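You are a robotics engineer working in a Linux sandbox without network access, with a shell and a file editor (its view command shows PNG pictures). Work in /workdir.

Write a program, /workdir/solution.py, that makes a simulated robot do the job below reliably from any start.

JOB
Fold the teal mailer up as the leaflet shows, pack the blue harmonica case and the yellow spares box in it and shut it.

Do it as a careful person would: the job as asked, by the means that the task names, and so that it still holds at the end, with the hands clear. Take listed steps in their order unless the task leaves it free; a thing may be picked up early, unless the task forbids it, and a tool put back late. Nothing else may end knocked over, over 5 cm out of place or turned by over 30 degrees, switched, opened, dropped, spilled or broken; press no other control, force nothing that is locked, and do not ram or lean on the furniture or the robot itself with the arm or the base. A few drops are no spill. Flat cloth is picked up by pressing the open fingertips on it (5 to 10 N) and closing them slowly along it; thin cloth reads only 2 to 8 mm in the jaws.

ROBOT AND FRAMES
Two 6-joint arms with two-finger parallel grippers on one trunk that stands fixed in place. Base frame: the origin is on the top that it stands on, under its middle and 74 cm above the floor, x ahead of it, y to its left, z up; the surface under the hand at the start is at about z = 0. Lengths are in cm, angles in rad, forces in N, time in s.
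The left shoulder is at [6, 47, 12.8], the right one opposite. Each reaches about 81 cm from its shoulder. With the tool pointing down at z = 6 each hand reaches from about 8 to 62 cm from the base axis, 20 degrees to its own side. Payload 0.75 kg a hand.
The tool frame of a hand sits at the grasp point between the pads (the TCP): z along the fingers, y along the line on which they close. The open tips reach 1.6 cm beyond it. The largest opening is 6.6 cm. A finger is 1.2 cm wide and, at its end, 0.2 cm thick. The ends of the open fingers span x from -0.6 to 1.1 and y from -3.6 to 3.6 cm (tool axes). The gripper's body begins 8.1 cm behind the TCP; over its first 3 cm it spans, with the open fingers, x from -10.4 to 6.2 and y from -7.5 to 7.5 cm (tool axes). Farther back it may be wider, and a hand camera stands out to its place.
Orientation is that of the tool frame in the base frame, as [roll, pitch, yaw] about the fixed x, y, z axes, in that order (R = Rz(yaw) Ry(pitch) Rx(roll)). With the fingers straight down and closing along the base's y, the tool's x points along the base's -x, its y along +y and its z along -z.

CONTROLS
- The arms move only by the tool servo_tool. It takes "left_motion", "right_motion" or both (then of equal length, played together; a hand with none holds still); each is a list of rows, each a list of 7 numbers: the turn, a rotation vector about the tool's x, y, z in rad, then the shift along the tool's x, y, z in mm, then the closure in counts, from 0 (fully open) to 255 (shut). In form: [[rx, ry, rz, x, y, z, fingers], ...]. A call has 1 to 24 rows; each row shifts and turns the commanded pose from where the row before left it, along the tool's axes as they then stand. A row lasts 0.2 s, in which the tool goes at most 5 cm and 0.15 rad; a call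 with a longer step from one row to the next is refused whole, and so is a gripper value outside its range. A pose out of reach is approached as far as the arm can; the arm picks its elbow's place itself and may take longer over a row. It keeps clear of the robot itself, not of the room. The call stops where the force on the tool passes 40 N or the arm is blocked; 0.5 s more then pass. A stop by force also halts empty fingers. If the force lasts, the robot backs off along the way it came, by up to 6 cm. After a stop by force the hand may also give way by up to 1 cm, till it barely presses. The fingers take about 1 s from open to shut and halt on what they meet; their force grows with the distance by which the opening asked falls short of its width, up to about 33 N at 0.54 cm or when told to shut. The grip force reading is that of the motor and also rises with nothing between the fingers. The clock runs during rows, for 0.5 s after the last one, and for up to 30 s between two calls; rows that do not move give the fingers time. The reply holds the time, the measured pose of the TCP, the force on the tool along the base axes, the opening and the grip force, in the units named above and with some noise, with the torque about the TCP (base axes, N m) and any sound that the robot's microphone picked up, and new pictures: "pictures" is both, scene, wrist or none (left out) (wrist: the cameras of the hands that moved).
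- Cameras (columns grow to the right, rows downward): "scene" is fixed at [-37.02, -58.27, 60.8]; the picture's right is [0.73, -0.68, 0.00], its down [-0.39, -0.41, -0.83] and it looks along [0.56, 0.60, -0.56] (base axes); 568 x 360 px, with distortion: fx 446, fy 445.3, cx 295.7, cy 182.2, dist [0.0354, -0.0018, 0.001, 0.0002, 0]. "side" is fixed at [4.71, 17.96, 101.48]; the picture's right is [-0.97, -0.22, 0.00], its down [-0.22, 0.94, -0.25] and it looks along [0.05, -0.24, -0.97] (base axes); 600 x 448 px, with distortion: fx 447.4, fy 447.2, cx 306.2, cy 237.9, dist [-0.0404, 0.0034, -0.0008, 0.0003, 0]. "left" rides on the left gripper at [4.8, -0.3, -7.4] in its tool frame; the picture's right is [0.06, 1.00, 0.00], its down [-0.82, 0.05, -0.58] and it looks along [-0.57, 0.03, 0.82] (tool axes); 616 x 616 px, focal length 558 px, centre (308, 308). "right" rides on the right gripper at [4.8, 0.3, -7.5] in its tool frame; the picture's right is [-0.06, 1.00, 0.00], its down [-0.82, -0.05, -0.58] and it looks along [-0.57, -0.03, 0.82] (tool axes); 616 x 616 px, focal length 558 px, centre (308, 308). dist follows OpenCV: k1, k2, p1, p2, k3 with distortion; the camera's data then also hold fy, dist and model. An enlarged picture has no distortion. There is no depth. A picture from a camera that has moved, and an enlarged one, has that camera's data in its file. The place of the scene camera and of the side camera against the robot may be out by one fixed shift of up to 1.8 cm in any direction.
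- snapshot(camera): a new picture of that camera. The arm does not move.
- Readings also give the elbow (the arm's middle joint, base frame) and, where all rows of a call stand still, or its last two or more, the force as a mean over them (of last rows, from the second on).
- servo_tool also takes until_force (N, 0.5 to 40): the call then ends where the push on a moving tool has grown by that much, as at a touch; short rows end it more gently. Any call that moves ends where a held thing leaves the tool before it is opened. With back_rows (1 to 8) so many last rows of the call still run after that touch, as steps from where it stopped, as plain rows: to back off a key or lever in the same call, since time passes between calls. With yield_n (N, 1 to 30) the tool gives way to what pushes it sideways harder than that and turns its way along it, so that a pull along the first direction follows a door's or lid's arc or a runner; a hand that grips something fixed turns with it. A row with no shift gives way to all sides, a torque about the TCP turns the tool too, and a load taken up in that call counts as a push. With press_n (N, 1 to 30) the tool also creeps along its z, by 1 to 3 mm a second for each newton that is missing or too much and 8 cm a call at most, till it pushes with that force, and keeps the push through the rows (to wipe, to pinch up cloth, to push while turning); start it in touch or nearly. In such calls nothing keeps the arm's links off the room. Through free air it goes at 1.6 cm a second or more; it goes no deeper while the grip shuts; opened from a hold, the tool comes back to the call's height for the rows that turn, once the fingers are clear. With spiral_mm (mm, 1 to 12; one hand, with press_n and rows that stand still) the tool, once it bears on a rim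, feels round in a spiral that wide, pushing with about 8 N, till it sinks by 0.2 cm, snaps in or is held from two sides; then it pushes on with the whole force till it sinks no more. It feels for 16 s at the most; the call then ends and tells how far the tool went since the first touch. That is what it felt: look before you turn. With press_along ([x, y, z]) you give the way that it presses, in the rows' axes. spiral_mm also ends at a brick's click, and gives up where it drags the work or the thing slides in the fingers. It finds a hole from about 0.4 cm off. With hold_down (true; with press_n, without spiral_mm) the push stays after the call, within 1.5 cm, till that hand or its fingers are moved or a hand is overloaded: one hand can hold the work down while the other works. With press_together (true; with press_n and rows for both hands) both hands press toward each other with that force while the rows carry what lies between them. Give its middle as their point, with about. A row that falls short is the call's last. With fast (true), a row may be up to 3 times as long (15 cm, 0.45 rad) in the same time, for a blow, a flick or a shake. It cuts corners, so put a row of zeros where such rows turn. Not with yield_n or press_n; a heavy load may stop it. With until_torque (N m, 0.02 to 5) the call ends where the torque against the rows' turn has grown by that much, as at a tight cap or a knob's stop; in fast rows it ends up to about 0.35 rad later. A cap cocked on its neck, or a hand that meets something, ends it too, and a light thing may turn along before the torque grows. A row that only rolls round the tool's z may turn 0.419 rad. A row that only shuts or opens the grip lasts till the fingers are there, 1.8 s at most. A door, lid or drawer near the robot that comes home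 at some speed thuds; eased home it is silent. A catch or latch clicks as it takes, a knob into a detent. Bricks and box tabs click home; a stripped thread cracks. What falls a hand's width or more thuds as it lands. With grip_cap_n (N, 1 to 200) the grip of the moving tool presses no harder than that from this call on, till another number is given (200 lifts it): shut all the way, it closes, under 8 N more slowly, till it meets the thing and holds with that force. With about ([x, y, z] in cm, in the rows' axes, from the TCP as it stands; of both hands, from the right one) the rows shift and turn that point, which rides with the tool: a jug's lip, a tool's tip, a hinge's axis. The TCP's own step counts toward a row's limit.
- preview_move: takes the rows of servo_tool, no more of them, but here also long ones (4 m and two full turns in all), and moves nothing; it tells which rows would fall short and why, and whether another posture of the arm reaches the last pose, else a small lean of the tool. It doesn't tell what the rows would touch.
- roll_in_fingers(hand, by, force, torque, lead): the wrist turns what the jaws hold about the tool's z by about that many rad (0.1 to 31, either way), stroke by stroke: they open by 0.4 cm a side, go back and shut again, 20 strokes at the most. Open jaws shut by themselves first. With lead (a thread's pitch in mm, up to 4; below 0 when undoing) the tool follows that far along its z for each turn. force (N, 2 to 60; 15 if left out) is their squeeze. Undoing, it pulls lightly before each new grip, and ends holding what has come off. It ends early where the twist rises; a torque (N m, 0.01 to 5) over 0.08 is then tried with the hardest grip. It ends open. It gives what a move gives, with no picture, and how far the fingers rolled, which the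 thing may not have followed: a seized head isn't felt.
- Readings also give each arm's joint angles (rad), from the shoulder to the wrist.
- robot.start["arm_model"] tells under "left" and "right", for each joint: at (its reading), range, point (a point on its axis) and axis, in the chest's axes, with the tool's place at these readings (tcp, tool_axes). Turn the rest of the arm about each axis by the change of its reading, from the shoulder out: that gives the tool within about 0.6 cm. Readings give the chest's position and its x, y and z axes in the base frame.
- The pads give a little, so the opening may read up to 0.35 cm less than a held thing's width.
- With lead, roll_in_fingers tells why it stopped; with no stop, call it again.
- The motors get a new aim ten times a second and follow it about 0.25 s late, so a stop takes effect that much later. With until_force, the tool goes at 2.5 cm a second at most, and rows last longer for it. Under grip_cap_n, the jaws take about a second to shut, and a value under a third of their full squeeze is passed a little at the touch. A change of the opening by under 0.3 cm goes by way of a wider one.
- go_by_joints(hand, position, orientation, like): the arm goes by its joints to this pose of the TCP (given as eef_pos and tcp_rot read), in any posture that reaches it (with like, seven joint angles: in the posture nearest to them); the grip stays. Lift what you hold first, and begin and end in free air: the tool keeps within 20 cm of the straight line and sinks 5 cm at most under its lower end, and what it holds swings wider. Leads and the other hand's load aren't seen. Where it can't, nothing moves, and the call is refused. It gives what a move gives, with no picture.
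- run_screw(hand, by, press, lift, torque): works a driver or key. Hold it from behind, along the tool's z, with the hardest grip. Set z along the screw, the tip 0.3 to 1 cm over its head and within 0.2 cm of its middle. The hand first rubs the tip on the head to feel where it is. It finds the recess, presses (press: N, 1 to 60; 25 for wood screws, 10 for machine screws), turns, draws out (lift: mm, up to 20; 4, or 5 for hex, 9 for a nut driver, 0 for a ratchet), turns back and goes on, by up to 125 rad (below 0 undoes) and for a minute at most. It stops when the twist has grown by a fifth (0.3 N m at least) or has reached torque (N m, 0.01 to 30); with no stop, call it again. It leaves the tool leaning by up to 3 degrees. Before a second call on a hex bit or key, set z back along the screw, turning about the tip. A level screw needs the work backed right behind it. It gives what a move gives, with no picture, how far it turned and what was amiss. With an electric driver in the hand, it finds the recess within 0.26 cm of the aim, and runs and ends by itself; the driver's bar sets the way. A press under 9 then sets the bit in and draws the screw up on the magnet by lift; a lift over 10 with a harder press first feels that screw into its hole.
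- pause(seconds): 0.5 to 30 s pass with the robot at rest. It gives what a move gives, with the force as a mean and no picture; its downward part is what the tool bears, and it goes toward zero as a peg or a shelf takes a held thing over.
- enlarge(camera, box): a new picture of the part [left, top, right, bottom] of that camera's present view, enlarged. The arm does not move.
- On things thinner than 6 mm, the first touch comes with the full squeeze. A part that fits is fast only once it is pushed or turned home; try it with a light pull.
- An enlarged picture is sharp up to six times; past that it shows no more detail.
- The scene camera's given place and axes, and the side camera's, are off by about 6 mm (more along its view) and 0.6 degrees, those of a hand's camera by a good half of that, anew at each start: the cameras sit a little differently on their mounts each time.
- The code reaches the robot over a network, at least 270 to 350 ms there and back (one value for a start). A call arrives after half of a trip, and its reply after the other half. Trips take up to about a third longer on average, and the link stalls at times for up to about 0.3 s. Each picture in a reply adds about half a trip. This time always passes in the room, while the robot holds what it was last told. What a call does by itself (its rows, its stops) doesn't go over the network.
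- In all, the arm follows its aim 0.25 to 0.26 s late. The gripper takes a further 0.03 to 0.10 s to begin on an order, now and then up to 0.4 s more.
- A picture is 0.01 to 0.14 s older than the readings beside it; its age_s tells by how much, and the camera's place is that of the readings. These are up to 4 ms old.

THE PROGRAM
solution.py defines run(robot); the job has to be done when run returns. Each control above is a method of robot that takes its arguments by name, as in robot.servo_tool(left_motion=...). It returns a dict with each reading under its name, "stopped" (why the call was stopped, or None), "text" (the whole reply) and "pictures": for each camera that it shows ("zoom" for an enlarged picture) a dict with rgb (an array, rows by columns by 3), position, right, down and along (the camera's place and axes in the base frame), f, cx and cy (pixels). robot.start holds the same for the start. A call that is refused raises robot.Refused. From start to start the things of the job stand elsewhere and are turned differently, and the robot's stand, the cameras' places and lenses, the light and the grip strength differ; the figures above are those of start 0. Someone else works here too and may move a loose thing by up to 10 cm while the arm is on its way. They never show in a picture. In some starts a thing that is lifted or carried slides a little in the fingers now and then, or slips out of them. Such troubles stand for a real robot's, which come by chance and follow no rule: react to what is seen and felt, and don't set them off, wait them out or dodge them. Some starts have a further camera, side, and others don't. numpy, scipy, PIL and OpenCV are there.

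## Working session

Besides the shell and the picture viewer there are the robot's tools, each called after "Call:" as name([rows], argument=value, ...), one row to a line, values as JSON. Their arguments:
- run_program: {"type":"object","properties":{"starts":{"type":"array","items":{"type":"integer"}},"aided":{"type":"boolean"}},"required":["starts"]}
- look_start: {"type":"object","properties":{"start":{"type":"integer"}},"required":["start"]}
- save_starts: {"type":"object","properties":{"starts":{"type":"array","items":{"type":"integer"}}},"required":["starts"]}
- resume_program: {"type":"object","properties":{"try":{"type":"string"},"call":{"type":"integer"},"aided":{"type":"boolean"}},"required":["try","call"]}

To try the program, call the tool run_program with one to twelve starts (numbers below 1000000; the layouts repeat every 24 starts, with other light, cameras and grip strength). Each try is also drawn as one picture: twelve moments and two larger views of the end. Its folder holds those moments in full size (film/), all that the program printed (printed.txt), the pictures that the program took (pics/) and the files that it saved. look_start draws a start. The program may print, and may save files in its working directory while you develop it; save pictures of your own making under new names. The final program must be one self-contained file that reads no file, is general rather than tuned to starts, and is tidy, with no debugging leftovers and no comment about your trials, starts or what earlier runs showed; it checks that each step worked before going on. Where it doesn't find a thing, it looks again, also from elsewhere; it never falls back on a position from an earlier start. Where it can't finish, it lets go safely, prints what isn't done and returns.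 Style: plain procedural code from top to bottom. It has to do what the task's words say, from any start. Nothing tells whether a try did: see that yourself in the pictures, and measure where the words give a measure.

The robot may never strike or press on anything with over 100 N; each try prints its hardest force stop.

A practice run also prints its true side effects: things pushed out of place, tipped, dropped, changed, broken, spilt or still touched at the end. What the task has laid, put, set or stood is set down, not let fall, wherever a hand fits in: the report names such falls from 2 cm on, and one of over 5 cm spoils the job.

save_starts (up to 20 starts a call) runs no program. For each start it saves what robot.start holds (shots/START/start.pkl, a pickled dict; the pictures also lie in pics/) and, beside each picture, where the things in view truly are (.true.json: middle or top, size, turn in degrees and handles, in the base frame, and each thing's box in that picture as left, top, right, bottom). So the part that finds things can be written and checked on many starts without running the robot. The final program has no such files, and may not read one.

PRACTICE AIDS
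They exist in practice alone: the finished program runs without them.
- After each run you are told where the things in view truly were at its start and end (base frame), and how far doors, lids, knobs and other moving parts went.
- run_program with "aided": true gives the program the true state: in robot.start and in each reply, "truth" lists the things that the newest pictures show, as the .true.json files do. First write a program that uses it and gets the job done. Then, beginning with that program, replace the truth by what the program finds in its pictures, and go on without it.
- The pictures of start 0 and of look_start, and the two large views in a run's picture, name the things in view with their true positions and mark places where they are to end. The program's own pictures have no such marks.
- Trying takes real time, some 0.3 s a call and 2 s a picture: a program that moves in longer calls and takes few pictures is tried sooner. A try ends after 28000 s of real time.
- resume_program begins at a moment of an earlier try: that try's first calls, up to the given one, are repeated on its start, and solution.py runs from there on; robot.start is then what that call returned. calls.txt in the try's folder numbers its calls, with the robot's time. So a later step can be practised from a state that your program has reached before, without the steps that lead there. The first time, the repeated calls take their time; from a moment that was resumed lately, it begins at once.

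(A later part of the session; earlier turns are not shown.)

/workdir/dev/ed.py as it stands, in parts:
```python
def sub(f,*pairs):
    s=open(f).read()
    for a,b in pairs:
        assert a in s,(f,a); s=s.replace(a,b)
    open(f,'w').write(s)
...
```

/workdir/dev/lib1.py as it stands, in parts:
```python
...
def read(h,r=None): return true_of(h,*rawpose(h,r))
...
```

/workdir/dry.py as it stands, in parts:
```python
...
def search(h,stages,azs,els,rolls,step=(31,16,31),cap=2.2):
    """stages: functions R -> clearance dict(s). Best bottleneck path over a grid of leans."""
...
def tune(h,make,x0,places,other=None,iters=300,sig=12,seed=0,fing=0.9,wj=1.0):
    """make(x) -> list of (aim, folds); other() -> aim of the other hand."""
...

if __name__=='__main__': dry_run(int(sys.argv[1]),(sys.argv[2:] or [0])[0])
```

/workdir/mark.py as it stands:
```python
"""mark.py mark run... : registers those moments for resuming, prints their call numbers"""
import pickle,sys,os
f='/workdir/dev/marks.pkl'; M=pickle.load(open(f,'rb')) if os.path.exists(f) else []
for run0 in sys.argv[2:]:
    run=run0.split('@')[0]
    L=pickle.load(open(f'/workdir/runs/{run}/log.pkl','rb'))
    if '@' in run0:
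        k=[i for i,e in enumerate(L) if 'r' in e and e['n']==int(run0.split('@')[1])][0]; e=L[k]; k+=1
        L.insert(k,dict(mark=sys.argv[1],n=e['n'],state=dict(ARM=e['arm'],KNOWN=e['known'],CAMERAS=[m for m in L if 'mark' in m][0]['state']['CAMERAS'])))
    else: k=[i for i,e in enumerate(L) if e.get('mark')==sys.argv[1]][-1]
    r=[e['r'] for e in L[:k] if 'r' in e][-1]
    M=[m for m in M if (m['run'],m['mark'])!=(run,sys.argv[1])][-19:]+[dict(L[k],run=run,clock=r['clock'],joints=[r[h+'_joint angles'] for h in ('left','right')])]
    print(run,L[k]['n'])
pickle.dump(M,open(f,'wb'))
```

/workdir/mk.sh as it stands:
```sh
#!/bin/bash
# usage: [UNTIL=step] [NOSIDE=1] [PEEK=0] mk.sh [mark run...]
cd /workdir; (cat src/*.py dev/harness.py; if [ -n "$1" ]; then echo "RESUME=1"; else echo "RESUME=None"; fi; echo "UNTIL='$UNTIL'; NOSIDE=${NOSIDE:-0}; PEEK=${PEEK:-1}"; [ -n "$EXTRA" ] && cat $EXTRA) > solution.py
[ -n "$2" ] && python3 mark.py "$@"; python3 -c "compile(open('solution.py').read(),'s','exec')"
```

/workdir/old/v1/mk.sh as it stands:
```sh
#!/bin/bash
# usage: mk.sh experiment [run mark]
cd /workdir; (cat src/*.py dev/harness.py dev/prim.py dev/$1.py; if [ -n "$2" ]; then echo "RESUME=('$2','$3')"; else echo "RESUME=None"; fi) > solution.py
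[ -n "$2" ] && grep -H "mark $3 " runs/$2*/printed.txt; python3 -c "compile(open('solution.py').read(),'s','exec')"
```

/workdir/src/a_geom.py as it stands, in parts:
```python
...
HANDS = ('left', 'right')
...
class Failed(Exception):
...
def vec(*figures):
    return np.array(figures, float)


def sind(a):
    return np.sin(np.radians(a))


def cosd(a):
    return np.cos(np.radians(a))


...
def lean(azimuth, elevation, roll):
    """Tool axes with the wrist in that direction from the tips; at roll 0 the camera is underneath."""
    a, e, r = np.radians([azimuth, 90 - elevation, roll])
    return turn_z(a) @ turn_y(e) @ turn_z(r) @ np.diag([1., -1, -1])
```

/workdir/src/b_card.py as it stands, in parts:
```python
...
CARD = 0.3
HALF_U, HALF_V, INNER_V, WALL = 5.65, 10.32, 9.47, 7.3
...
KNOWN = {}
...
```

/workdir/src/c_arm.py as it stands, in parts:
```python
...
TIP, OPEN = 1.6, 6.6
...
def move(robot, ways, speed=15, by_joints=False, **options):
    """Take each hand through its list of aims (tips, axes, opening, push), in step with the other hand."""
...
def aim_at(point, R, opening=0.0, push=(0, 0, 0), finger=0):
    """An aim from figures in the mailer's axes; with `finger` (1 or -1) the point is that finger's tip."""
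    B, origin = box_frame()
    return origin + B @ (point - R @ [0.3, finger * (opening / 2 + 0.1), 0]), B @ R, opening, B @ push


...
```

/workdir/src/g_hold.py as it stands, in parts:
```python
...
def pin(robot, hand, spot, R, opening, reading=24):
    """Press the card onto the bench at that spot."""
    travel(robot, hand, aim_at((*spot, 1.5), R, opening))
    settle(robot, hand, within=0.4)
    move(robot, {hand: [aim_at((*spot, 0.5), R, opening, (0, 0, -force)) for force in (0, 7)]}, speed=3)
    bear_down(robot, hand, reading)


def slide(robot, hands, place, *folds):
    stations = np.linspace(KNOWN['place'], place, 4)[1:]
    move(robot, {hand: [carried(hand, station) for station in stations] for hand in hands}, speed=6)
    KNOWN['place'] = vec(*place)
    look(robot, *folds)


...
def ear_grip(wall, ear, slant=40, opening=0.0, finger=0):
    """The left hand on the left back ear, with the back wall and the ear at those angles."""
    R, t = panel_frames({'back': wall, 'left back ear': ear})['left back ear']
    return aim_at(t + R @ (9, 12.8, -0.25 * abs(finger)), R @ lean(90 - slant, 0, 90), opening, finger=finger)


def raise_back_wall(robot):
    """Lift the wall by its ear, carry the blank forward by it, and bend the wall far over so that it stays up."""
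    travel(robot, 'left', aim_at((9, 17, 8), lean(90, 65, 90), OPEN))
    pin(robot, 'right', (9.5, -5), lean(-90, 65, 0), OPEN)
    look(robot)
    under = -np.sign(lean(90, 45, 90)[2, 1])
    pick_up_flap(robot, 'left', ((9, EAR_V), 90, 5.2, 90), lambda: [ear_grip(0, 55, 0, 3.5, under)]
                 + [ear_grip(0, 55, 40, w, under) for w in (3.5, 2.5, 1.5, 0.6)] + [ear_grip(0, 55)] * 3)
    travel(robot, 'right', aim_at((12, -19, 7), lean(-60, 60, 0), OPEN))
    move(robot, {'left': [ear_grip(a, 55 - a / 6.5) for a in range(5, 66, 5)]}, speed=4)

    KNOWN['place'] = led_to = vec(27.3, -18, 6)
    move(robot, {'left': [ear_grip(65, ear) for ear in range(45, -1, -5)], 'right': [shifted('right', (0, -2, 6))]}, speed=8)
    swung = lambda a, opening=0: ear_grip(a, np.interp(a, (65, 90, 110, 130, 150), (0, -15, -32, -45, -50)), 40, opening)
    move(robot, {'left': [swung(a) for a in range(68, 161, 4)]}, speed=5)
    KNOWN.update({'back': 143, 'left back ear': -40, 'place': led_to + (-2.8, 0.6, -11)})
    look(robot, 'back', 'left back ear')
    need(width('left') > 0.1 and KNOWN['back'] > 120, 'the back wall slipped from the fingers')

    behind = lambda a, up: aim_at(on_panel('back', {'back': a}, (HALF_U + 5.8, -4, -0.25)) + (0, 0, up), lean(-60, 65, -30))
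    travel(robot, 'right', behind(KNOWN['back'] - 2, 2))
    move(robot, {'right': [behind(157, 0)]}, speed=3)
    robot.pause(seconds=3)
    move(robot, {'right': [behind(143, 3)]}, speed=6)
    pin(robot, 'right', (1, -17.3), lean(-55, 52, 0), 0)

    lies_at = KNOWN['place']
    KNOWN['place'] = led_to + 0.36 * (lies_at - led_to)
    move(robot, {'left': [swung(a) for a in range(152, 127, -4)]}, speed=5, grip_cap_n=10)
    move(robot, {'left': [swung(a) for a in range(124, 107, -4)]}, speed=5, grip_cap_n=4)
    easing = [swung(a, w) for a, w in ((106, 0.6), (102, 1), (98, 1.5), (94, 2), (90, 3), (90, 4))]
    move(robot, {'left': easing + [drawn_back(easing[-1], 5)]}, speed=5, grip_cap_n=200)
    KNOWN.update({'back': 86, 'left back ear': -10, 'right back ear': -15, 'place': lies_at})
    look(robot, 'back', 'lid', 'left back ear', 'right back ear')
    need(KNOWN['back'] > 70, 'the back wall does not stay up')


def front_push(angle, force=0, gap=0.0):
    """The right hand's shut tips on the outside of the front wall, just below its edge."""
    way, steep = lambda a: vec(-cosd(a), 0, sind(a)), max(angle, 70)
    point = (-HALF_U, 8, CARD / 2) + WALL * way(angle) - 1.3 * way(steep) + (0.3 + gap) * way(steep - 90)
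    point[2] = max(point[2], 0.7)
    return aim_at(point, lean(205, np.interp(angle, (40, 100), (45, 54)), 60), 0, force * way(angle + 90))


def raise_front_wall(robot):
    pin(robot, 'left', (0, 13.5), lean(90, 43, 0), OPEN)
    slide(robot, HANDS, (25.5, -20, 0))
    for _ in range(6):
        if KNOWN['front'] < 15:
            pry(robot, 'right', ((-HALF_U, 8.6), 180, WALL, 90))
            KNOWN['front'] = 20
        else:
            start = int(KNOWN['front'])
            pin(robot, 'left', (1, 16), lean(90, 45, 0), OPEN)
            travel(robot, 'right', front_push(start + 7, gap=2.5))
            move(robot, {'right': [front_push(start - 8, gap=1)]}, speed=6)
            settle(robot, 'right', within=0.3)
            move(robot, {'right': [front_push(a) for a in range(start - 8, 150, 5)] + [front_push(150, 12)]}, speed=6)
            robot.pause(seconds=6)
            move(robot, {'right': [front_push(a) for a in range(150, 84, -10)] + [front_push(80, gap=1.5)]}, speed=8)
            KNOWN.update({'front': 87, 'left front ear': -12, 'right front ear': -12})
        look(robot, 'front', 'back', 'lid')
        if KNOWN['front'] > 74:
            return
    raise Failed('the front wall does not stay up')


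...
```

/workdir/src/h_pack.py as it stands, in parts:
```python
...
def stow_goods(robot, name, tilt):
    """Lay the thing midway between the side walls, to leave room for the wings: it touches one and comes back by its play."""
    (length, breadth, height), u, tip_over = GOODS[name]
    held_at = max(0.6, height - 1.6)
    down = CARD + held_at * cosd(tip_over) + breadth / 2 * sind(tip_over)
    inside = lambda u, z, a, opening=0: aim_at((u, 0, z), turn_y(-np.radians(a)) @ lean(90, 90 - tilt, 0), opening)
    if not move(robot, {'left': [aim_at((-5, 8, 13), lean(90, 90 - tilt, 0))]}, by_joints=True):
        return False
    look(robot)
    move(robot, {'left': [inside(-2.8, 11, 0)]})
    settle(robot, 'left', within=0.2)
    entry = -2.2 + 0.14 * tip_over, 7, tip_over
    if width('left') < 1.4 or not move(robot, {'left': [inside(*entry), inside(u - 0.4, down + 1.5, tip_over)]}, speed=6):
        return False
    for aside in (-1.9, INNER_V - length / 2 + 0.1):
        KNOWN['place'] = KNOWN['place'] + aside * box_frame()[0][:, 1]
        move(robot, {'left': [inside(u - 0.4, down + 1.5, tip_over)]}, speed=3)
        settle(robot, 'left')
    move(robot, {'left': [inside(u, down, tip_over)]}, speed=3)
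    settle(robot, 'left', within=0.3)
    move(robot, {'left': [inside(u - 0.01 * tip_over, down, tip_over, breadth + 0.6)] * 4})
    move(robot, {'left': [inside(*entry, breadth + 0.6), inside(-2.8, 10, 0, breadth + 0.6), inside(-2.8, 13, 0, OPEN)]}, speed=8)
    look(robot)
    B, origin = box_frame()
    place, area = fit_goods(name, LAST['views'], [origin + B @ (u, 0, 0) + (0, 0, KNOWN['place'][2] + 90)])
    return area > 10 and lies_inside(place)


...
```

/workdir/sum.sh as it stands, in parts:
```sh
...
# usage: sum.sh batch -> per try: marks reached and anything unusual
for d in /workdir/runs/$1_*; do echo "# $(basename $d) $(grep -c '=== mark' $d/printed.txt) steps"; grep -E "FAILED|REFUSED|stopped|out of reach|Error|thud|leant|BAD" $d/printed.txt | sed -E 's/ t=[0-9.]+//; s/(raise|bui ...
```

```bash
cd /workdir && cat dev/ed.py && cat > /tmp/s.py <<'E'
exec(open('dev/ed.py').read())
sub('g_hold',
("""    move(robot, {hand: [aim_at((*spot, 0.5), R, opening, (0, 0, -force)) for force in (0, 7)]}, speed=3)
""","""    touch = 0.4 + 0.5 * np.hypot(*R[:2, 2])
    move(robot, {hand: [aim_at((*spot, touch), R, opening, (0, 0, -force)) for force in (0, 7)]}, speed=3)
"""),
("""def raise_back_wall(robot):""","""def pin_right_side(robot):
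    pin(robot, 'right', (1, -17.3), lean(-55 - KNOWN['place'][2], 52, 0), 0, 22)


def raise_back_wall(robot):"""),
("vec(27.3, -18, 6)","vec(28.8, -18, 8)"),
("    pin(robot, 'right', (1, -17.3), lean(-55, 52, 0), 0)\n","    pin_right_side(robot)\n"),
("""def raise_front_wall(robot):
    pin(robot, 'left', (0, 13.5), lean(90, 43, 0), OPEN)
    slide(robot, HANDS, (25.5, -20, 0))
    for _ in range(6):
        if KNOWN['front'] < 15:
""","""def draw_forward(robot):
    \"\"\"Drag the blank by its flat sides till the right hand has room in front of it. The left hand stays on it.\"\"\"
    for _ in range(5):
        pin(robot, 'left', (0, 13.5), lean(90, 43, 0), OPEN)
        if np.all(np.abs(KNOWN['place'] - (27.3, -19, 1)) < (2.3, 2, 4.5)):
            return
        pin_right_side(robot)
        slide(robot, HANDS, (27, -20, 2))
    raise Failed('the blank does not slide')


def raise_front_wall(robot):
    for _ in range(6):
        if KNOWN['front'] < 15:
            draw_forward(robot)
"""))
E
python3 - < /tmp/s.py; ./mk.sh; python3 dry.py 6 raise_front_wall 2>&1 | grep -v find_mailer | cut -c1-200
```

```text
def sub(f,*pairs):
    s=open(f).read()
    for a,b in pairs:
        assert a in s,(f,a); s=s.replace(a,b)
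    open(f,'w').write(s)
def redef(f,name,text):
    import re
    s=open(f).read(); m=re.search(r'^def '+name+r'\(.*?(?=^\n\n\S|\Z)',s,re.S|re.M); assert m,name
    open(f,'w').write(s[:m.start()]+text.strip('\n')+'\n'+s[m.end():] if text else s[:m.start()]+s[m.end():].lstrip('\n'))
views 16
t=90 pin/travel:478  r -elbow -2.58 @4/4
t=92 square_up/pin:827  r -elbow -2.59 @2/3
t=93 pin/bear_down:346  r -elbow -2.59 @1/2
t=95 pin/bear_down:346  r -elbow -2.59 @1/2
t=96 pin/bear_down:346  r -elbow -2.59 @1/2
t=97 pin/bear_down:346  r -elbow -2.59 @1/2
t=98 pin/bear_down:346  r -elbow -2.59 @1/2
t=113 square_up/slide:833  r -elbow -2.59 @1/9
=== mark square_up at call 64
t=143 pin/travel:478  r -elbow -2.61 @5/5
t=144 raise_back_wall/pin:827  r -elbow -2.62 @2/3
t=165 raise_back_wall/travel:476  r -elbow -2.62 @1/3
t=171 raise_back_wall:916  l mast 2.56 cam@13/13
t=176 raise_back_wall:919  r base 2.73 rail@11/20; l leaflet 1.44 rail@20/20
=== mark raise_back_wall at call 90
t=212 pry/travel:478  r base 2.10 rail@14/22
t=215 raise_front_wall/pry:855  arms 2.71 rail@4/4
t=217 raise_front_wall/pry:856  arms 2.78 rail@1/5
t=219 raise_front_wall/pry:860  arms 2.36 block@6/8
t=221 raise_front_wall/pry:861  arms 2.38 block@1/2
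t=222 pin/travel:476  arms 2.38 block@1/3
t=229 raise_front_wall/travel:478  r mast 2.48 block@12/12
t=230 raise_front_wall:963  r mast 2.81 block@1/1
=== mark raise_front_wall at call 109Traceback (most recent call last):
  File "<stdin>", line 2, in <module>
  File "<string>", line 2, in sub
FileNotFoundError: [Errno 2] No such file or directory: 'g_hold'
```

```bash
cd /workdir && sed -i "s/sub('g_hold'/sub('src\/g_hold.py'/" /tmp/s.py && python3 - < /tmp/s.py; ./mk.sh; python3 dry.py 6 build_left_wall 2>&1 | grep -v find_mailer | sed -n '/mark square_up/,$p' | cut -c1-200 | head -30
```

```text
=== mark square_up at call 64
t=143 pin/travel:478  r -elbow -2.61 @5/5
t=144 raise_back_wall/pin:828  r -elbow -2.62 @2/3
t=165 raise_back_wall/travel:476  r -elbow -2.62 @1/3
t=168 raise_back_wall/travel:478  r -elbow -2.60 @1/7
t=171 raise_back_wall:921  l mast 2.56 cam@13/13
t=176 raise_back_wall:924  r base 2.73 rail@12/21; l leaflet 0.64 rail@21/21
t=182 raise_back_wall:926  l leaflet 0.85 rail@1/24
=== mark raise_back_wall at call 90
t=215 raise_front_wall/pry:856  arms 2.52 rail@4/4
t=217 raise_front_wall/pry:857  arms 2.60 rail@1/5
t=219 raise_front_wall/pry:861  arms 2.43 block@6/8
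t=221 raise_front_wall/pry:862  arms 2.37 block@1/2
t=222 pin/travel:476  arms 2.37 block@1/3
t=228 raise_front_wall/travel:478  r mast 0.33 block@10/10
t=230 raise_front_wall:978  r mast 0.92 block@1/1
t=235 raise_front_wall:980  r mast 1.83 block@1/29
=== mark raise_front_wall at call 109
t=267 build_left_wall/fold_ears:1019  l card 0.24 block-left wing@18/26; l -jump -0.45 @20/26
t=271 build_left_wall/fold_ears:1021  l card 0.49 block-left wing@7/9; l -jump -0.45 @6/9
=== mark build_left_wall at call 184
```

```bash
cd /workdir && sed -i 's/vec(28.8, -18, 8)/vec(27.8, -18, 8)/' src/g_hold.py && ./mk.sh && cat > /tmp/s.py <<'E'
import sys; sys.argv=['x']
src=open('dry.py').read().replace("if __name__=='__main__'","if 0"); exec(src)
KNOWN.update({'back':84,'left back ear':-10,'right back ear':-10})
def fp(angle,L,gap=0):
    way, steep = lambda a: vec(-cosd(a), 0, sind(a)), max(angle, 70)
    point = (-HALF_U, 8, CARD / 2) + WALL * way(angle) - 1.3 * way(steep) + (0.3 + gap) * way(steep - 90)
    point[2] = max(point[2], 0.7)
    return aim_at(point, lean(*[np.interp(angle,(40,100),c) for c in zip(*L)]), 0)
def make(x): return [(fp(29,x,2.5),{'front':22}),(fp(14,x,1),{'front':22})]+[(fp(a,x),{'front':a}) for a in (30,50,70,90,110,130,150)]
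places=[(25,-17.2,-4),(26.5,-18.5,0),(29,-20,4),(28,-17.2,-4)]
other=lambda:aim_at((1,16,.7),lean(90,45,0),OPEN)
tune('right',make,[[205,45,60],[205,54,60]],places,other,iters=0)
tune('right',make,[[212,45,60],[205,54,60]],places,other,iters=0)
tune('right',make,[[205,45,60],[205,54,60]],places,other,iters=150,sig=7)
E
python3 - < /tmp/s.py
```

```text
199.5 [[205, 45, 60], [205, 55, 60]]
   (25, -17.2, -4) -1.9mast -1.4mast 0.3mast 1.1mast 2.0fing 2.3fing 2.6fing 3.0fing 1.9arms
   (26.5, -18.5, 0) 0.4mast 0.7mast 2.0fing 2.0fing 2.0fing 2.3fing 2.6fing 3.0fing 1.9arms
   (29, -20, 4) 2.7table 1.9table 2.0fing 2.0fing 2.0fing 2.3fing 2.6fing 3.0fing 1.9arms
   (28, -17.2, -4) 0.3mast 0.7mast 1.4mast 2.0fing 2.0fing 2.3fing 2.6fing 3.0fing 1.9arms
   q [100  17 122 -63  51  65] [ 87   9 121 -54  46  44] [ 73  13 118 -49  37  29]
151.9 [[212, 45, 60], [205, 54, 60]]
   (25, -17.2, -4) -1.7mast -1.4mast 0.4mast 2.0fing 2.0fing 2.3fing 2.6fing 3.0fing 2.1arms
   (26.5, -18.5, 0) 0.9mast 1.3mast 2.0fing 2.0fing 2.0fing 2.3fing 2.6fing 3.0fing 2.1arms
   (29, -20, 4) 2.7table 1.9table 2.0fing 2.0fing 2.0fing 2.3fing 2.6fing 3.0fing 2.1arms
   (28, -17.2, -4) 0.6mast 1.1mast 2.0fing 2.0fing 2.0fing 2.3fing 2.6fing 3.0fing 2.1arms
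   q [ 99  15 126 -68  46  64] [ 87   8 123 -56  44  43] [ 73  13 118 -51  36  31]
2.6 [[210, 70, 70], [220, 60, 55]]
   (25, -17.2, -4) 1.2mast 1.4mast 1.9fing 1.8fing 1.8fing 2.1fing 2.4fing 2.8fing 1.9arms
   (26.5, -18.5, 0) 2.3mast 1.7fing 1.9fing 1.8fing 1.8fing 2.1fing 2.4fing 2.8fing 1.9arms
   (29, -20, 4) 2.7fing 1.7fing 1.9fing 1.8fing 1.8fing 2.1fing 2.4fing 2.8fing 1.9arms
   (28, -17.2, -4) 2.2mast 1.7fing 1.9fing 1.8fing 1.8fing 2.1fing 2.4fing 2.8fing 1.9arms
   q [ 87  13 116 -26  44   9] [ 79   7 117 -28  43   3] [ 67  10 119 -33  28   3]
```

```bash
cd /workdir && cat > /tmp/s.py <<'E'
exec(open('dev/ed.py').read())
sub('src/g_hold.py',
("(27.3, -19, 1)) < (2.3, 2, 4.5)","(28, -19.5, 3)) < (2.2, 2, 5)"),
("slide(robot, HANDS, (27, -20, 2))","slide(robot, HANDS, (28, -20.5, 4))"),
("lean(205, np","lean(208, np"))
sub('src/h_pack.py',("INNER_V - length / 2 + 0.1","INNER_V - length / 2"))
E
python3 - < /tmp/s.py; ./mk.sh; python3 dry.py 6 build_left_wall 2>&1 | grep -v find_mailer | sed -n '/mark square_up/,$p' | cut -c1-200 | head -30; grep -h "inbox" runs/059_*/printed.txt | grep stow | sed -E 's/.*(yellow|blue).*inbox/\1/' | sort | tr '\n' ';'
```

```text
=== mark square_up at call 64
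t=143 pin/travel:478  r -elbow -2.61 @5/5
t=144 raise_back_wall/pin:828  r -elbow -2.62 @2/3
t=165 raise_back_wall/travel:476  r -elbow -2.62 @1/3
t=168 raise_back_wall/travel:478  r -elbow -2.60 @1/7
t=171 raise_back_wall:921  l mast 2.56 cam@13/13
t=176 raise_back_wall:924  r base 2.73 rail@11/20
=== mark raise_back_wall at call 90
t=224 raise_front_wall/pry:856  arms 2.52 rail@4/4
t=226 raise_front_wall/pry:857  arms 2.60 rail@1/5
t=228 raise_front_wall/pry:861  arms 2.43 block@6/8
t=230 raise_front_wall/pry:862  arms 2.37 block@1/2
t=231 pin/travel:476  arms 2.37 block@1/3
=== mark raise_front_wall at call 115
t=278 build_left_wall/fold_ears:1019  l card 0.24 block-left wing@18/26; l -jump -0.45 @20/26
t=282 build_left_wall/fold_ears:1021  l card 0.49 block-left wing@7/9; l -jump -0.45 @6/9
=== mark build_left_wall at call 190
blue -1.0 0.4 1.7;blue -1.2 0.1 1.7;blue -1.2 0.2 1.7;blue -1.2 0.3 1.7;blue -1.3 0.0 1.7;blue -1.3 0.1 1.7;blue -1.3 0.1 1.7;blue -1.3 0.1 1.7;blue -1.3 0.3 1.7;blue -1.3 0.4 1.7;blue -1.4 0.5 1.7;yellow 2.6 0.5 1.2;yellow 2.8 0.3 1.2;yellow 3.0 0.2 1.2;yellow 3.1 0.2 1.2;yellow 3.1 0.3 1.2;yellow 3.1 0.3 1.2;yellow 3.1 0.5 1.2;yellow 3.2 0.1 1.2;yellow 3.2 0.1 1.2;yellow 3.2 0.1 1.2;yellow 3.2 0.2 1.2;
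```

```bash
cd /workdir && sed -i 's|INNER_V - length / 2)|INNER_V - length / 2 - 0.1)|' src/h_pack.py && grep -n "INNER_V" src/*.py; grep -E "travel.*>>.*(yello|blue )" runs/0[45]*/printed.txt | sed -E 's/ t=[0-9.]+//; s/\|.*>>/>>/' | cut -c1-170 | head -20; python3 - <<'E'
import re,glob,numpy as np
for d in sorted(glob.glob('runs/0[45]*')):
    last=None
    try: L=open(d+'/printed.txt').read().split('\n')
    except: continue
    for l in L:
        m=re.match(r'SEE\d+ (\S+) (yellow|blue) \w* ?\[(\S+) (\S+) (\S+)\]',l)
        if m:
            v=np.array(m.groups()[2:],float)
            if 'pick' in m[1] and last is not None and np.abs(v-last)[:2].max()>0.8: print(d,l[:150],last)
            last=v
        m=re.match(r'SEE\d+ (\S+approach\S+) .*\] d (\S+) (\S+) (\S+) ',l)
        if m and np.abs(np.array(m.groups()[1:3],float)).max()>0.9: print(d,l[:150])
E
```

```text
src/b_card.py:5:HALF_U, HALF_V, INNER_V, WALL = 5.65, 10.32, 9.47, 7.3
src/h_pack.py:120:    for aside in (-1.9, INNER_V - length / 2 - 0.1):
runs/051_start31/printed.txt:397 crease/travel:468 >> blue :22.3 -3.4 1.7 -91.0 0.0 
runs/051_start35/printed.txt:381 crease/travel:468 >> place:24.4 -3.2 0.0 blue :23.3 -3.1 1.7 90.0 0.0 
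runs/051_start42/printed.txt:486 crease/travel:468 >> yello:27.8 -2.5 1.2 91.0 0.0 
runs/058_start67/printed.txt:436 crease/travel:478 >> blue :23.2 -2.9 1.7 89.0 0.0 
runs/059_start72/printed.txt:359 crease/travel:478 >> place:24.0 -3.1 0.0 yello:26.9 -3.0 1.2 89.0 0.0 
runs/059_start75/printed.txt:351 crease/travel:478 >> yello:27.6 -2.8 1.2 89.0 0.0 
runs/059_start76/printed.txt:377 crease/travel:478 >> yello:28.0 -2.6 1.2 -91.0 0.0 
runs/059_start92/printed.txt:404 crease/travel:478 >> place:23.7 -3.1 -1.0 blue :22.5 -3.1 1.8 -91.0 1.0 
runs/059_start92/printed.txt:418 approach/travel:478 >> yello:27.2 -2.8 1.4 -90.0 1.0 
runs/046_start19 SEE231 pick_goods/search_goods:1111 blue h [8.8 33.2 185.0] area 144 err 0.4 -0.2 0 z 1.8 tilt 0.0 inbox -16.1 36.5 1.8 [27.5 -2.7 91. ]
runs/046_start2 SEE219 pick_goods/search_goods:1111 blue h [18.1 23.6 178.4] area 63 err -0.1 -0.1 -1 z 1.8 tilt 0.0 inbox -7.0 26.0 1.8 [28.  -2.4 88.9]
runs/046_start9 SEE219 pick_goods/search_goods:1111 blue h [12.5 26.3 71.0] area 74 err -0.3 0.0 0 z 1.8 tilt 0.0 inbox -12.8 29.8 1.8 [27.7 -2.7 89.5]
runs/059_start76 SEE221 pack_one/pick_goods:1235 yellow [5.6 25.1 105.0] area 82 err 0.3 -0.1 0 z 1.3 tilt 0.0 inbox -18.8 26.7 1.3 [  6.   23.9 105. ]
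runs/059_start85 SEE219 pack_one/pick_goods:1235 yellow [6.0 24.3 75.8] area 105 err 0.9 -0.3 -0 z 1.3 tilt 0.0 inbox -19.1 25.8 1.3 [ 6.  25.1 75.8]
runs/059_start94 SEE244 pack_one/pick_goods:1235 yellow [0.1 23.6 120.0] area 92 err -0.0 -0.7 1 z 1.3 tilt 0.0 inbox -24.9 25.8 1.3 [ -0.2  24.8 121.2]
```

```bash
cd /workdir && python3 - <<'E'
import re,glob,json,numpy as np
def tr(n):
    T={}
    for f in glob.glob(f'shots/{n}/pics/*.true.json'):
        d=json.load(open(f)); d=d if isinstance(d,list) else d.get('things',d.get('truth'))
        T.update({t['name']:t for t in d})
    return T
for d in sorted(glob.glob('runs/04[5-9]*')+glob.glob('runs/05*')):
    n=int(d.split('start')[1]); T=tr(n%24); out=''
    s=open(d+'/printed.txt').read()
    m=re.search(r'find_mailer:\d+ \[(\S+) (\S+) (\S+)\] d .* err (\S+) (\S+) (\S+) fit',s)
    if not m: continue
    v=np.array(m.groups(),float); out+=f" mailer {(v[:2]-v[3:5]-T['teal mailer']['centre'][:2]).round(1)}"
    for k,name in (('yellow','yellow spares box'),('blue h','blue harmonica case')):
        m=re.search(k+r' \[(\S+) (\S+) \S+\] area \d+ err (\S+) (\S+)',s)
        if m and name in T: v=np.array(m.groups(),float); out+=f" {k} {(v[:2]-v[2:]-T[name]['centre'][:2]).round(1)}"
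    print(d[5:],out, s.count('find_mailer:813 ')if 0 else '')
E
ls runs/059_start72; cat runs/059_start72/*.txt | grep -iE "someone|moved by|trouble" | head
```

```text
045_start2  mailer [0. 0.] 
045_start6  mailer [0. 0.] 
045_start9  mailer [0. 0.] 
046_start13  mailer [-0.  0.] 
046_start19  mailer [ 0. -0.] yellow [0. 0.] blue h [ 0.  -0.1] 
046_start2  mailer [-0.  0.] yellow [0. 0.] blue h [0. 0.] 
046_start22  mailer [0. 0.] 
046_start6  mailer [0. 0.] 
046_start9  mailer [0. 0.] yellow [0. 0.] blue h [0. 0.] 
047_start24  mailer [0. 0.] 
047_start25  mailer [0. 0.] yellow [0. 0.] blue h [0. 0.] 
047_start27  mailer [ 0. -0.] yellow [0. 0.] blue h [0. 0.] 
047_start28  mailer [0. 0.] 
047_start29  mailer [-0.1  0. ] 
047_start30  mailer [0. 0.] 
047_start32  mailer [0. 0.] 
047_start37  mailer [0. 0.] 
047_start43  mailer [ 0. -0.] yellow [0. 0.] blue h [0.1 0. ] 
047_start45  mailer [0. 0.] yellow [0. 0.] blue h [0. 0.] 
047_start46  mailer [0. 0.] 
047_start47  mailer [-0.  0.] 
051_start26  mailer [-0.  0.] yellow [0. 0.] blue h [-0.1  0. ] 
051_start31  mailer [ 0. -0.] yellow [0. 0.] blue h [-0.1  0.1] 
051_start33  mailer [0. 0.] 
051_start34  mailer [0. 0.] yellow [ 0. -0.] blue h [0. 0.] 
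051_start35  mailer [0. 0.] yellow [0. 0.] blue h [0. 0.] 
051_start39  mailer [0. 0.] 
051_start40  mailer [0. 0.] yellow [0. 0.] blue h [0. 0.] 
051_start42  mailer [0. 0.] yellow [0.1 0. ] blue h [ 0.1 -0.4] 
051_start44  mailer [ 0. -0.] 
051_start49  mailer [0. 0.] yellow [-0.  0.] blue h [0. 0.] 
051_start56  mailer [0. 0.] yellow [0. 0.] blue h [0. 0.] 
051_start67  mailer [ 0. -0.] yellow [ 0. -0.] blue h [0. 0.] 
059_start72  mailer [0. 0.] yellow [ 0. -0.] blue h [0. 0.] 
059_start75  mailer [0. 0.] yellow [0. 0.] blue h [-0.  0.] 
059_start76  mailer [0. 0.] yellow [ 0.  -0.1] blue h [ 0. -0.] 
059_start77  mailer [-0.1  0. ] yellow [0. 0.] blue h [0. 0.] 
059_start78  mailer [-0.1  0. ] yellow [-0.  0.] blue h [0. 0.] 
059_start81  mailer [0. 0.] 
059_start84  mailer [0. 0.] yellow [0. 0.] blue h [ 0. -0.] 
059_start85  mailer [-0.1  0. ] yellow [0. 0.] blue h [0.  0.1] 
059_start87  mailer [0. 0.] yellow [0. 0.] blue h [0. 0.] 
059_start92  mailer [ 0. -0.] yellow [0. 0.] blue h [0. 0.] 
059_start93  mailer [0. 0.] yellow [0. 0.] blue h [0. 0.] 
059_start94  mailer [0. 0.] yellow [-0.  0.] blue h [-0.1  0. ] 
calls.txt
film
film.png
log.pkl
pics
printed.txt
solution.py
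```

```bash
cd /workdir && ./mk.sh && tail -3 solution.py
```

```text
        if not DEV.get('dry'): pickle.dump(LOG,open('log.pkl','wb')); print('\n'*3000)
RESUME=None
UNTIL=''; NOSIDE=0; PEEK=1
```

Call:
run_program(starts=[78,81,97,98,103,104,106,107,110,112,113,119], aided=true)

```text
start 78: the program ran to its end; ended at 997 s after 519 calls; force stops 1, the hardest at 40 N; side effects: none; picture: runs/060_start78/film.png
truly, at the start (base frame, cm): teal mailer middle [12.5, -20.5, 0.2], turned -127.0 degrees; blue harmonica case middle [8.1, 26.2, 1.8], turned -1.0 degrees; teal mailer inside top [12.9, -20.8, 0.3], turned -127.0 degrees; yellow spares box middle [7.9, 19.0, 1.3], turned -1.0 degrees; teal mailer left inner wall middle [25.8, -3.1, 0.2], turned to 0.0 degrees (shut 90.0, open 0.0); teal mailer left wall top middle [23.4, -6.2, 0.2], turned to 0.0 degrees (shut 90.0, open 0.0); teal mailer left outer wall middle [21.0, -9.4, 0.2], turned to -0.0 degrees (shut 90.0, open 0.0); teal mailer left back ear middle [27.4, -16.1, 0.2], turned to 0.0 degrees (shut 90.0, open 0.0); teal mailer left front ear middle [12.8, -5.0, 0.2], turned to -0.0 degrees (shut 90.0, open 0.0); teal mailer lid middle [27.2, -31.7, 0.2], turned to -0.0 degrees (shut 90.0, open 0.0); teal mailer tuck flap middle [34.2, -37.0, 0.2], turned to -0.0 degrees (shut 90.0, open 0.0); teal mailer left lid wing middle [34.4, -22.2, 0.2], turned to 0.0 degrees (shut 90.0, open 0.0); teal mailer back wall middle [20.0, -26.2, 0.2], turned to -0.0 degrees (shut 90.0, open 0.0); mailer leaflet middle [55.5, -11.4, 13.3], turned -94.0 degrees; teal mailer right lid wing middle [20.0, -41.1, 0.2], turned to 0.0 degrees (shut 90.0, open 0.0); red patch lead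 middle [41.2, 24.2, 0.3]
truly, at the end (base frame, cm): teal mailer middle [24.3, -2.8, 0.2], turned -90.0 degrees; blue harmonica case middle [23.0, -2.8, 1.7], turned -90.0 degrees; teal mailer inside top [24.7, -2.8, 0.3], turned -90.0 degrees; yellow spares box middle [27.5, -3.1, 1.2], turned 89.0 degrees; teal mailer left wall top middle [24.3, 7.2, 7.5], turned to 81.6 degrees (shut 90.0, open 0.0); teal mailer left outer wall middle [24.3, 7.5, 3.8], turned to 89.7 degrees (shut 90.0, open 0.0); teal mailer left lid wing middle [24.5, 6.4, 4.5], turned to 89.2 degrees (shut 90.0, open 0.0); teal mailer left back ear middle [27.4, 7.2, 3.6], turned to 89.5 degrees (shut 90.0, open 0.0); teal mailer left inner wall middle [24.3, 6.8, 4.0], turned to 97.8 degrees (shut 90.0, open 0.0); teal mailer left front ear middle [21.1, 7.2, 3.7], turned to 89.5 degrees (shut 90.0, open 0.0); red patch lead middle [41.2, 24.2, 0.3]; trackball ball middle [27.8, -56.3, 3.1], turned 64.0 degrees; teal mailer lid middle [24.3, -2.8, 7.2], turned to 91.9 degrees (shut 90.0, open 0.0); small white dish middle [27.8, -56.3, 1.0], turned -116.0 degrees; goods tray middle [8.0, 22.6, 0.6], turned -91.0 degrees; teal mailer back wall middle [29.9, -2.8, 3.8], turned to 90.5 degrees (shut 90.0, open 0.0)
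truly, parts that move: teal mailer left inner wall turns from 90 (shut) to 0 (open) degrees: 0 at the start, 0 to 110.9 on the way, 97.8 at the end; teal mailer left wall top turns from 90 (shut) to 0 (open) degrees: 0 at the start, 0 to 88.8 on the way, 81.6 at the end; teal mailer left outer wall turns from 90 (shut) to 0 (open) degrees: -0 at the start, -0.1 to 90.3 on the way, 89.7 at the end; teal mailer left back ear turns from 90 (shut) to 0 (open) degrees: 0 at the start, -42.5 to 143.8 on the way, 89.5 at the end; teal mailer left front ear turns from 90 (shut) to 0 (open) degrees: -0 at the start, -29.4 to 142.7 on the way, 89.5 at the end; teal mailer lid turns from 90 (shut) to 0 (open) degrees: -0 at the start, -1.2 to 93.9 on the way, 91.9 at the end; teal mailer tuck flap turns from 90 (shut) to 0 (open) degrees: -0 at the start, -0 to 107.4 on the way, 87.7 at the end; teal mailer left lid wing turns from 90 (shut) to 0 (open) degrees: 0 at the start, -9.1 to 105.1 on the way, 89.2 at the end

start 81: the program ran to its end; ended at 932 s after 478 calls; force stops 0; side effects: none; picture: runs/060_start81/film.png
truly, at the start (base frame, cm): teal mailer middle [12.3, -14.1, 0.2], turned -93.0 degrees; blue harmonica case middle [12.8, 26.3, 1.8], turned -109.0 degrees; teal mailer inside top [12.7, -14.2, 0.3], turned -93.0 degrees; yellow spares box middle [6.0, 28.7, 1.3], turned -109.0 degrees; teal mailer left lid wing middle [31.2, -3.1, 0.2], turned to 0.0 degrees (shut 90.0, open 0.0); teal mailer lid middle [30.7, -15.0, 0.2], turned to -0.0 degrees (shut 90.0, open 0.0); teal mailer tuck flap middle [39.5, -15.5, 0.2], turned to -0.0 degrees (shut 90.0, open 0.0); mailer leaflet middle [55.9, -16.1, 13.3], turned -105.0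 degrees; teal mailer left back ear middle [22.0, -2.1, 0.2], turned to 0.0 degrees (shut 90.0, open 0.0); red patch lead middle [41.2, 24.2, 0.3]; teal mailer back wall middle [21.6, -14.6, 0.2], turned to -0.0 degrees (shut 90.0, open 0.0); red t-shirt middle [39.7, 43.3, 4.8], its own corners (two of the hem, then the upper outer ends) [[38.9, 52.7, 0.7], [41.7, 42.3, 0.6], [26.8, 51.3, 1.6], [45.7, 50.3, 0.5]], the middle of its top edge [36.5, 32.2, 0.8], 12% lying open; white tub middle [37.5, 42.5, 4.3], turned -90.0 degrees; red plug middle [50.9, 26.4, 0.6], turned -90.0 degrees; teal mailer right lid wing middle [30.1, -26.9, 0.2], turned to 0.0 degrees (shut 90.0, open 0.0); red plug middle [50.9, 21.9, 0.6], turned -90.0 degrees
truly, at the end (base frame, cm): teal mailer middle [25.6, -2.9, 0.2], turned -90.0 degrees; blue harmonica case middle [24.5, -2.9, 1.7], turned -92.0 degrees; teal mailer inside top [26.0, -2.9, 0.3], turned -90.0 degrees; yellow spares box middle [29.2, -1.9, 1.2], turned -90.0 degrees; teal mailer left wall top middle [25.6, 7.1, 7.5], turned to 84.9 degrees (shut 90.0, open 0.0); teal mailer left lid wing middle [25.6, 6.3, 4.8], turned to 89.1 degrees (shut 90.0, open 0.0); teal mailer left outer wall middle [25.6, 7.5, 3.8], turned to 89.6 degrees (shut 90.0, open 0.0); teal mailer left back ear middle [28.7, 7.1, 3.6], turned to 89.5 degrees (shut 90.0, open 0.0); teal mailer left inner wall middle [25.6, 6.7, 3.9], turned to 94.5 degrees (shut 90.0, open 0.0); teal mailer left front ear middle [22.4, 7.1, 3.7], turned to 89.5 degrees (shut 90.0, open 0.0); red patch lead middle [41.2, 24.2, 0.3]; trackball ball middle [25.6, -54.9, 3.1], turned 108.0 degrees; teal mailer lid middle [25.6, -2.9, 7.5], turned to 88.0 degrees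 (shut 90.0, open 0.0); small white dish middle [25.6, -54.9, 1.0], turned -72.0 degrees; teal mailer right wall top middle [25.6, -12.9, 7.5], turned to 85.7 degrees (shut 90.0, open 0.0); teal mailer back wall middle [31.2, -2.9, 3.8], turned to 91.0 degrees (shut 90.0, open 0.0)
truly, parts that move: teal mailer left lid wing turns from 90 (shut) to 0 (open) degrees: 0 at the start, -9.4 to 106.6 on the way, 89.1 at the end; teal mailer lid turns from 90 (shut) to 0 (open) degrees: -0 at the start, -1.6 to 88.5 on the way, 88 at the end; teal mailer tuck flap turns from 90 (shut) to 0 (open) degrees: -0 at the start, -0 to 110 on the way, 91.6 at the end; teal mailer left back ear turns from 90 (shut) to 0 (open) degrees: 0 at the start, -45.4 to 142.4 on the way, 89.5 at the end; teal mailer back wall turns from 90 (shut) to 0 (open) degrees: -0 at the start, -0 to 150.2 on the way, 91 at the end; teal mailer right lid wing turns from 90 (shut) to 0 (open) degrees: 0 at the start, -1.2 to 106.4 on the way, 89.1 at the end; teal mailer left inner wall turns from 90 (shut) to 0 (open) degrees: 0 at the start, 0 to 109.5 on the way, 94.5 at the end; teal mailer left wall top turns from 90 (shut) to 0 (open) degrees: 0 at the start, 0 to 97 on the way, 84.9 at the end

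start 97: the program ran to its end; ended at 1052 s after 539 calls; force stops 0; side effects: none; picture: runs/060_start97/film.png
truly, at the start (base frame, cm): teal mailer middle [5.3, -17.5, 0.2], turned -75.0 degrees; blue harmonica case middle [7.8, 24.4, 1.8], turned 1.0 degrees; teal mailer inside top [5.7, -17.4, 0.3], turned -75.0 degrees; yellow spares box middle [7.9, 17.2, 1.3], turned 1.0 degrees; teal mailer left lid wing middle [20.1, -1.3, 0.2], turned to 0.0 degrees (shut 90.0, open 0.0); teal mailer tuck flap middle [31.7, -10.6, 0.2], turned to -0.0 degrees (shut 90.0, open 0.0); teal mailer lid middle [23.2, -12.8, 0.2], turned to -0.0 degrees (shut 90.0, open 0.0); teal mailer right lid wing middle [26.2, -24.3, 0.2], turned to 0.0 degrees (shut 90.0, open 0.0); mailer leaflet middle [50.9, -14.8, 13.3], turned -98.0 degrees; teal mailer left back ear middle [11.0, -3.0, 0.2], turned to 0.0 degrees (shut 90.0, open 0.0); teal mailer back wall middle [14.4, -15.1, 0.2], turned to -0.0 degrees (shut 90.0, open 0.0); teal mailer right back ear middle [17.4, -27.3, 0.2], turned to 0.0 degrees (shut 90.0, open 0.0); red patch lead middle [36.2, 24.2, 0.3]; red plug middle [45.9, 21.9, 0.6], turned -90.0 degrees; teal mailer left outer wall middle [1.8, -3.9, 0.2], turned to -0.0 degrees (shut 90.0, open 0.0); teal mailer right outer wall middle [8.9, -31.0, 0.2], turned to -0.0 degrees (shut 90.0, open 0.0)
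truly, at the end (base frame, cm): teal mailer middle [24.6, -2.4, 0.2], turned -91.0 degrees; blue harmonica case middle [23.4, -2.2, 1.7], turned 87.0 degrees; teal mailer inside top [25.0, -2.4, 0.3], turned -91.0 degrees; yellow spares box middle [28.1, -2.6, 1.2], turned -91.0 degrees; teal mailer left wall top middle [24.8, 7.6, 7.5], turned to 81.3 degrees (shut 90.0, open 0.0); teal mailer left outer wall middle [24.8, 7.9, 3.8], turned to 89.7 degrees (shut 90.0, open 0.0); teal mailer left lid wing middle [25.0, 6.8, 4.5], turned to 89.2 degrees (shut 90.0, open 0.0); teal mailer left back ear middle [27.8, 7.5, 3.6], turned to 89.5 degrees (shut 90.0, open 0.0); teal mailer left inner wall middle [24.8, 7.2, 4.0], turned to 98.1 degrees (shut 90.0, open 0.0); teal mailer left front ear middle [21.3, 7.7, 3.9], turned to 89.5 degrees (shut 90.0, open 0.0); red patch lead middle [36.2, 24.2, 0.3]; trackball ball middle [23.1, -52.9, 3.1], turned 84.0 degrees; teal mailer lid middle [24.6, -2.4, 7.2], turned to 91.3 degrees (shut 90.0, open 0.0); small white dish middle [23.1, -52.9, 1.0], turned -96.0 degrees; red plug middle [45.9, 21.9, 0.6], turned -90.0 degrees; red plug middle [45.9, 26.4, 0.6], turned -90.0 degrees
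truly, parts that move: teal mailer left lid wing turns from 90 (shut) to 0 (open) degrees: 0 at the start, -11.1 to 107.2 on the way, 89.2 at the end; teal mailer tuck flap turns from 90 (shut) to 0 (open) degrees: -0 at the start, -1.1 to 111 on the way, 88.2 at the end; teal mailer lid turns from 90 (shut) to 0 (open) degrees: -0 at the start, -1.7 to 92.6 on the way, 91.3 at the end; teal mailer right lid wing turns from 90 (shut) to 0 (open) degrees: 0 at the start, -1.7 to 107.3 on the way, 89.2 at the end; teal mailer left back ear turns from 90 (shut) to 0 (open) degrees: 0 at the start, -43.6 to 138.5 on the way, 89.5 at the end; teal mailer back wall turns from 90 (shut) to 0 (open) degrees: -0 at the start, -0 to 149.6 on the way, 91 at the end; teal mailer right back ear turns from 90 (shut) to 0 (open) degrees: 0 at the start, -32.5 to 145.5 on the way, 89.5 at the end; teal mailer left outer wall turns from 90 (shut) to 0 (open) degrees: -0 at the start, -0.1 to 90.3 on the way, 89.7 at the end

start 98: the program ran to its end; ended at 935 s after 479 calls; force stops 0; side effects: none; picture: runs/060_start98/film.png
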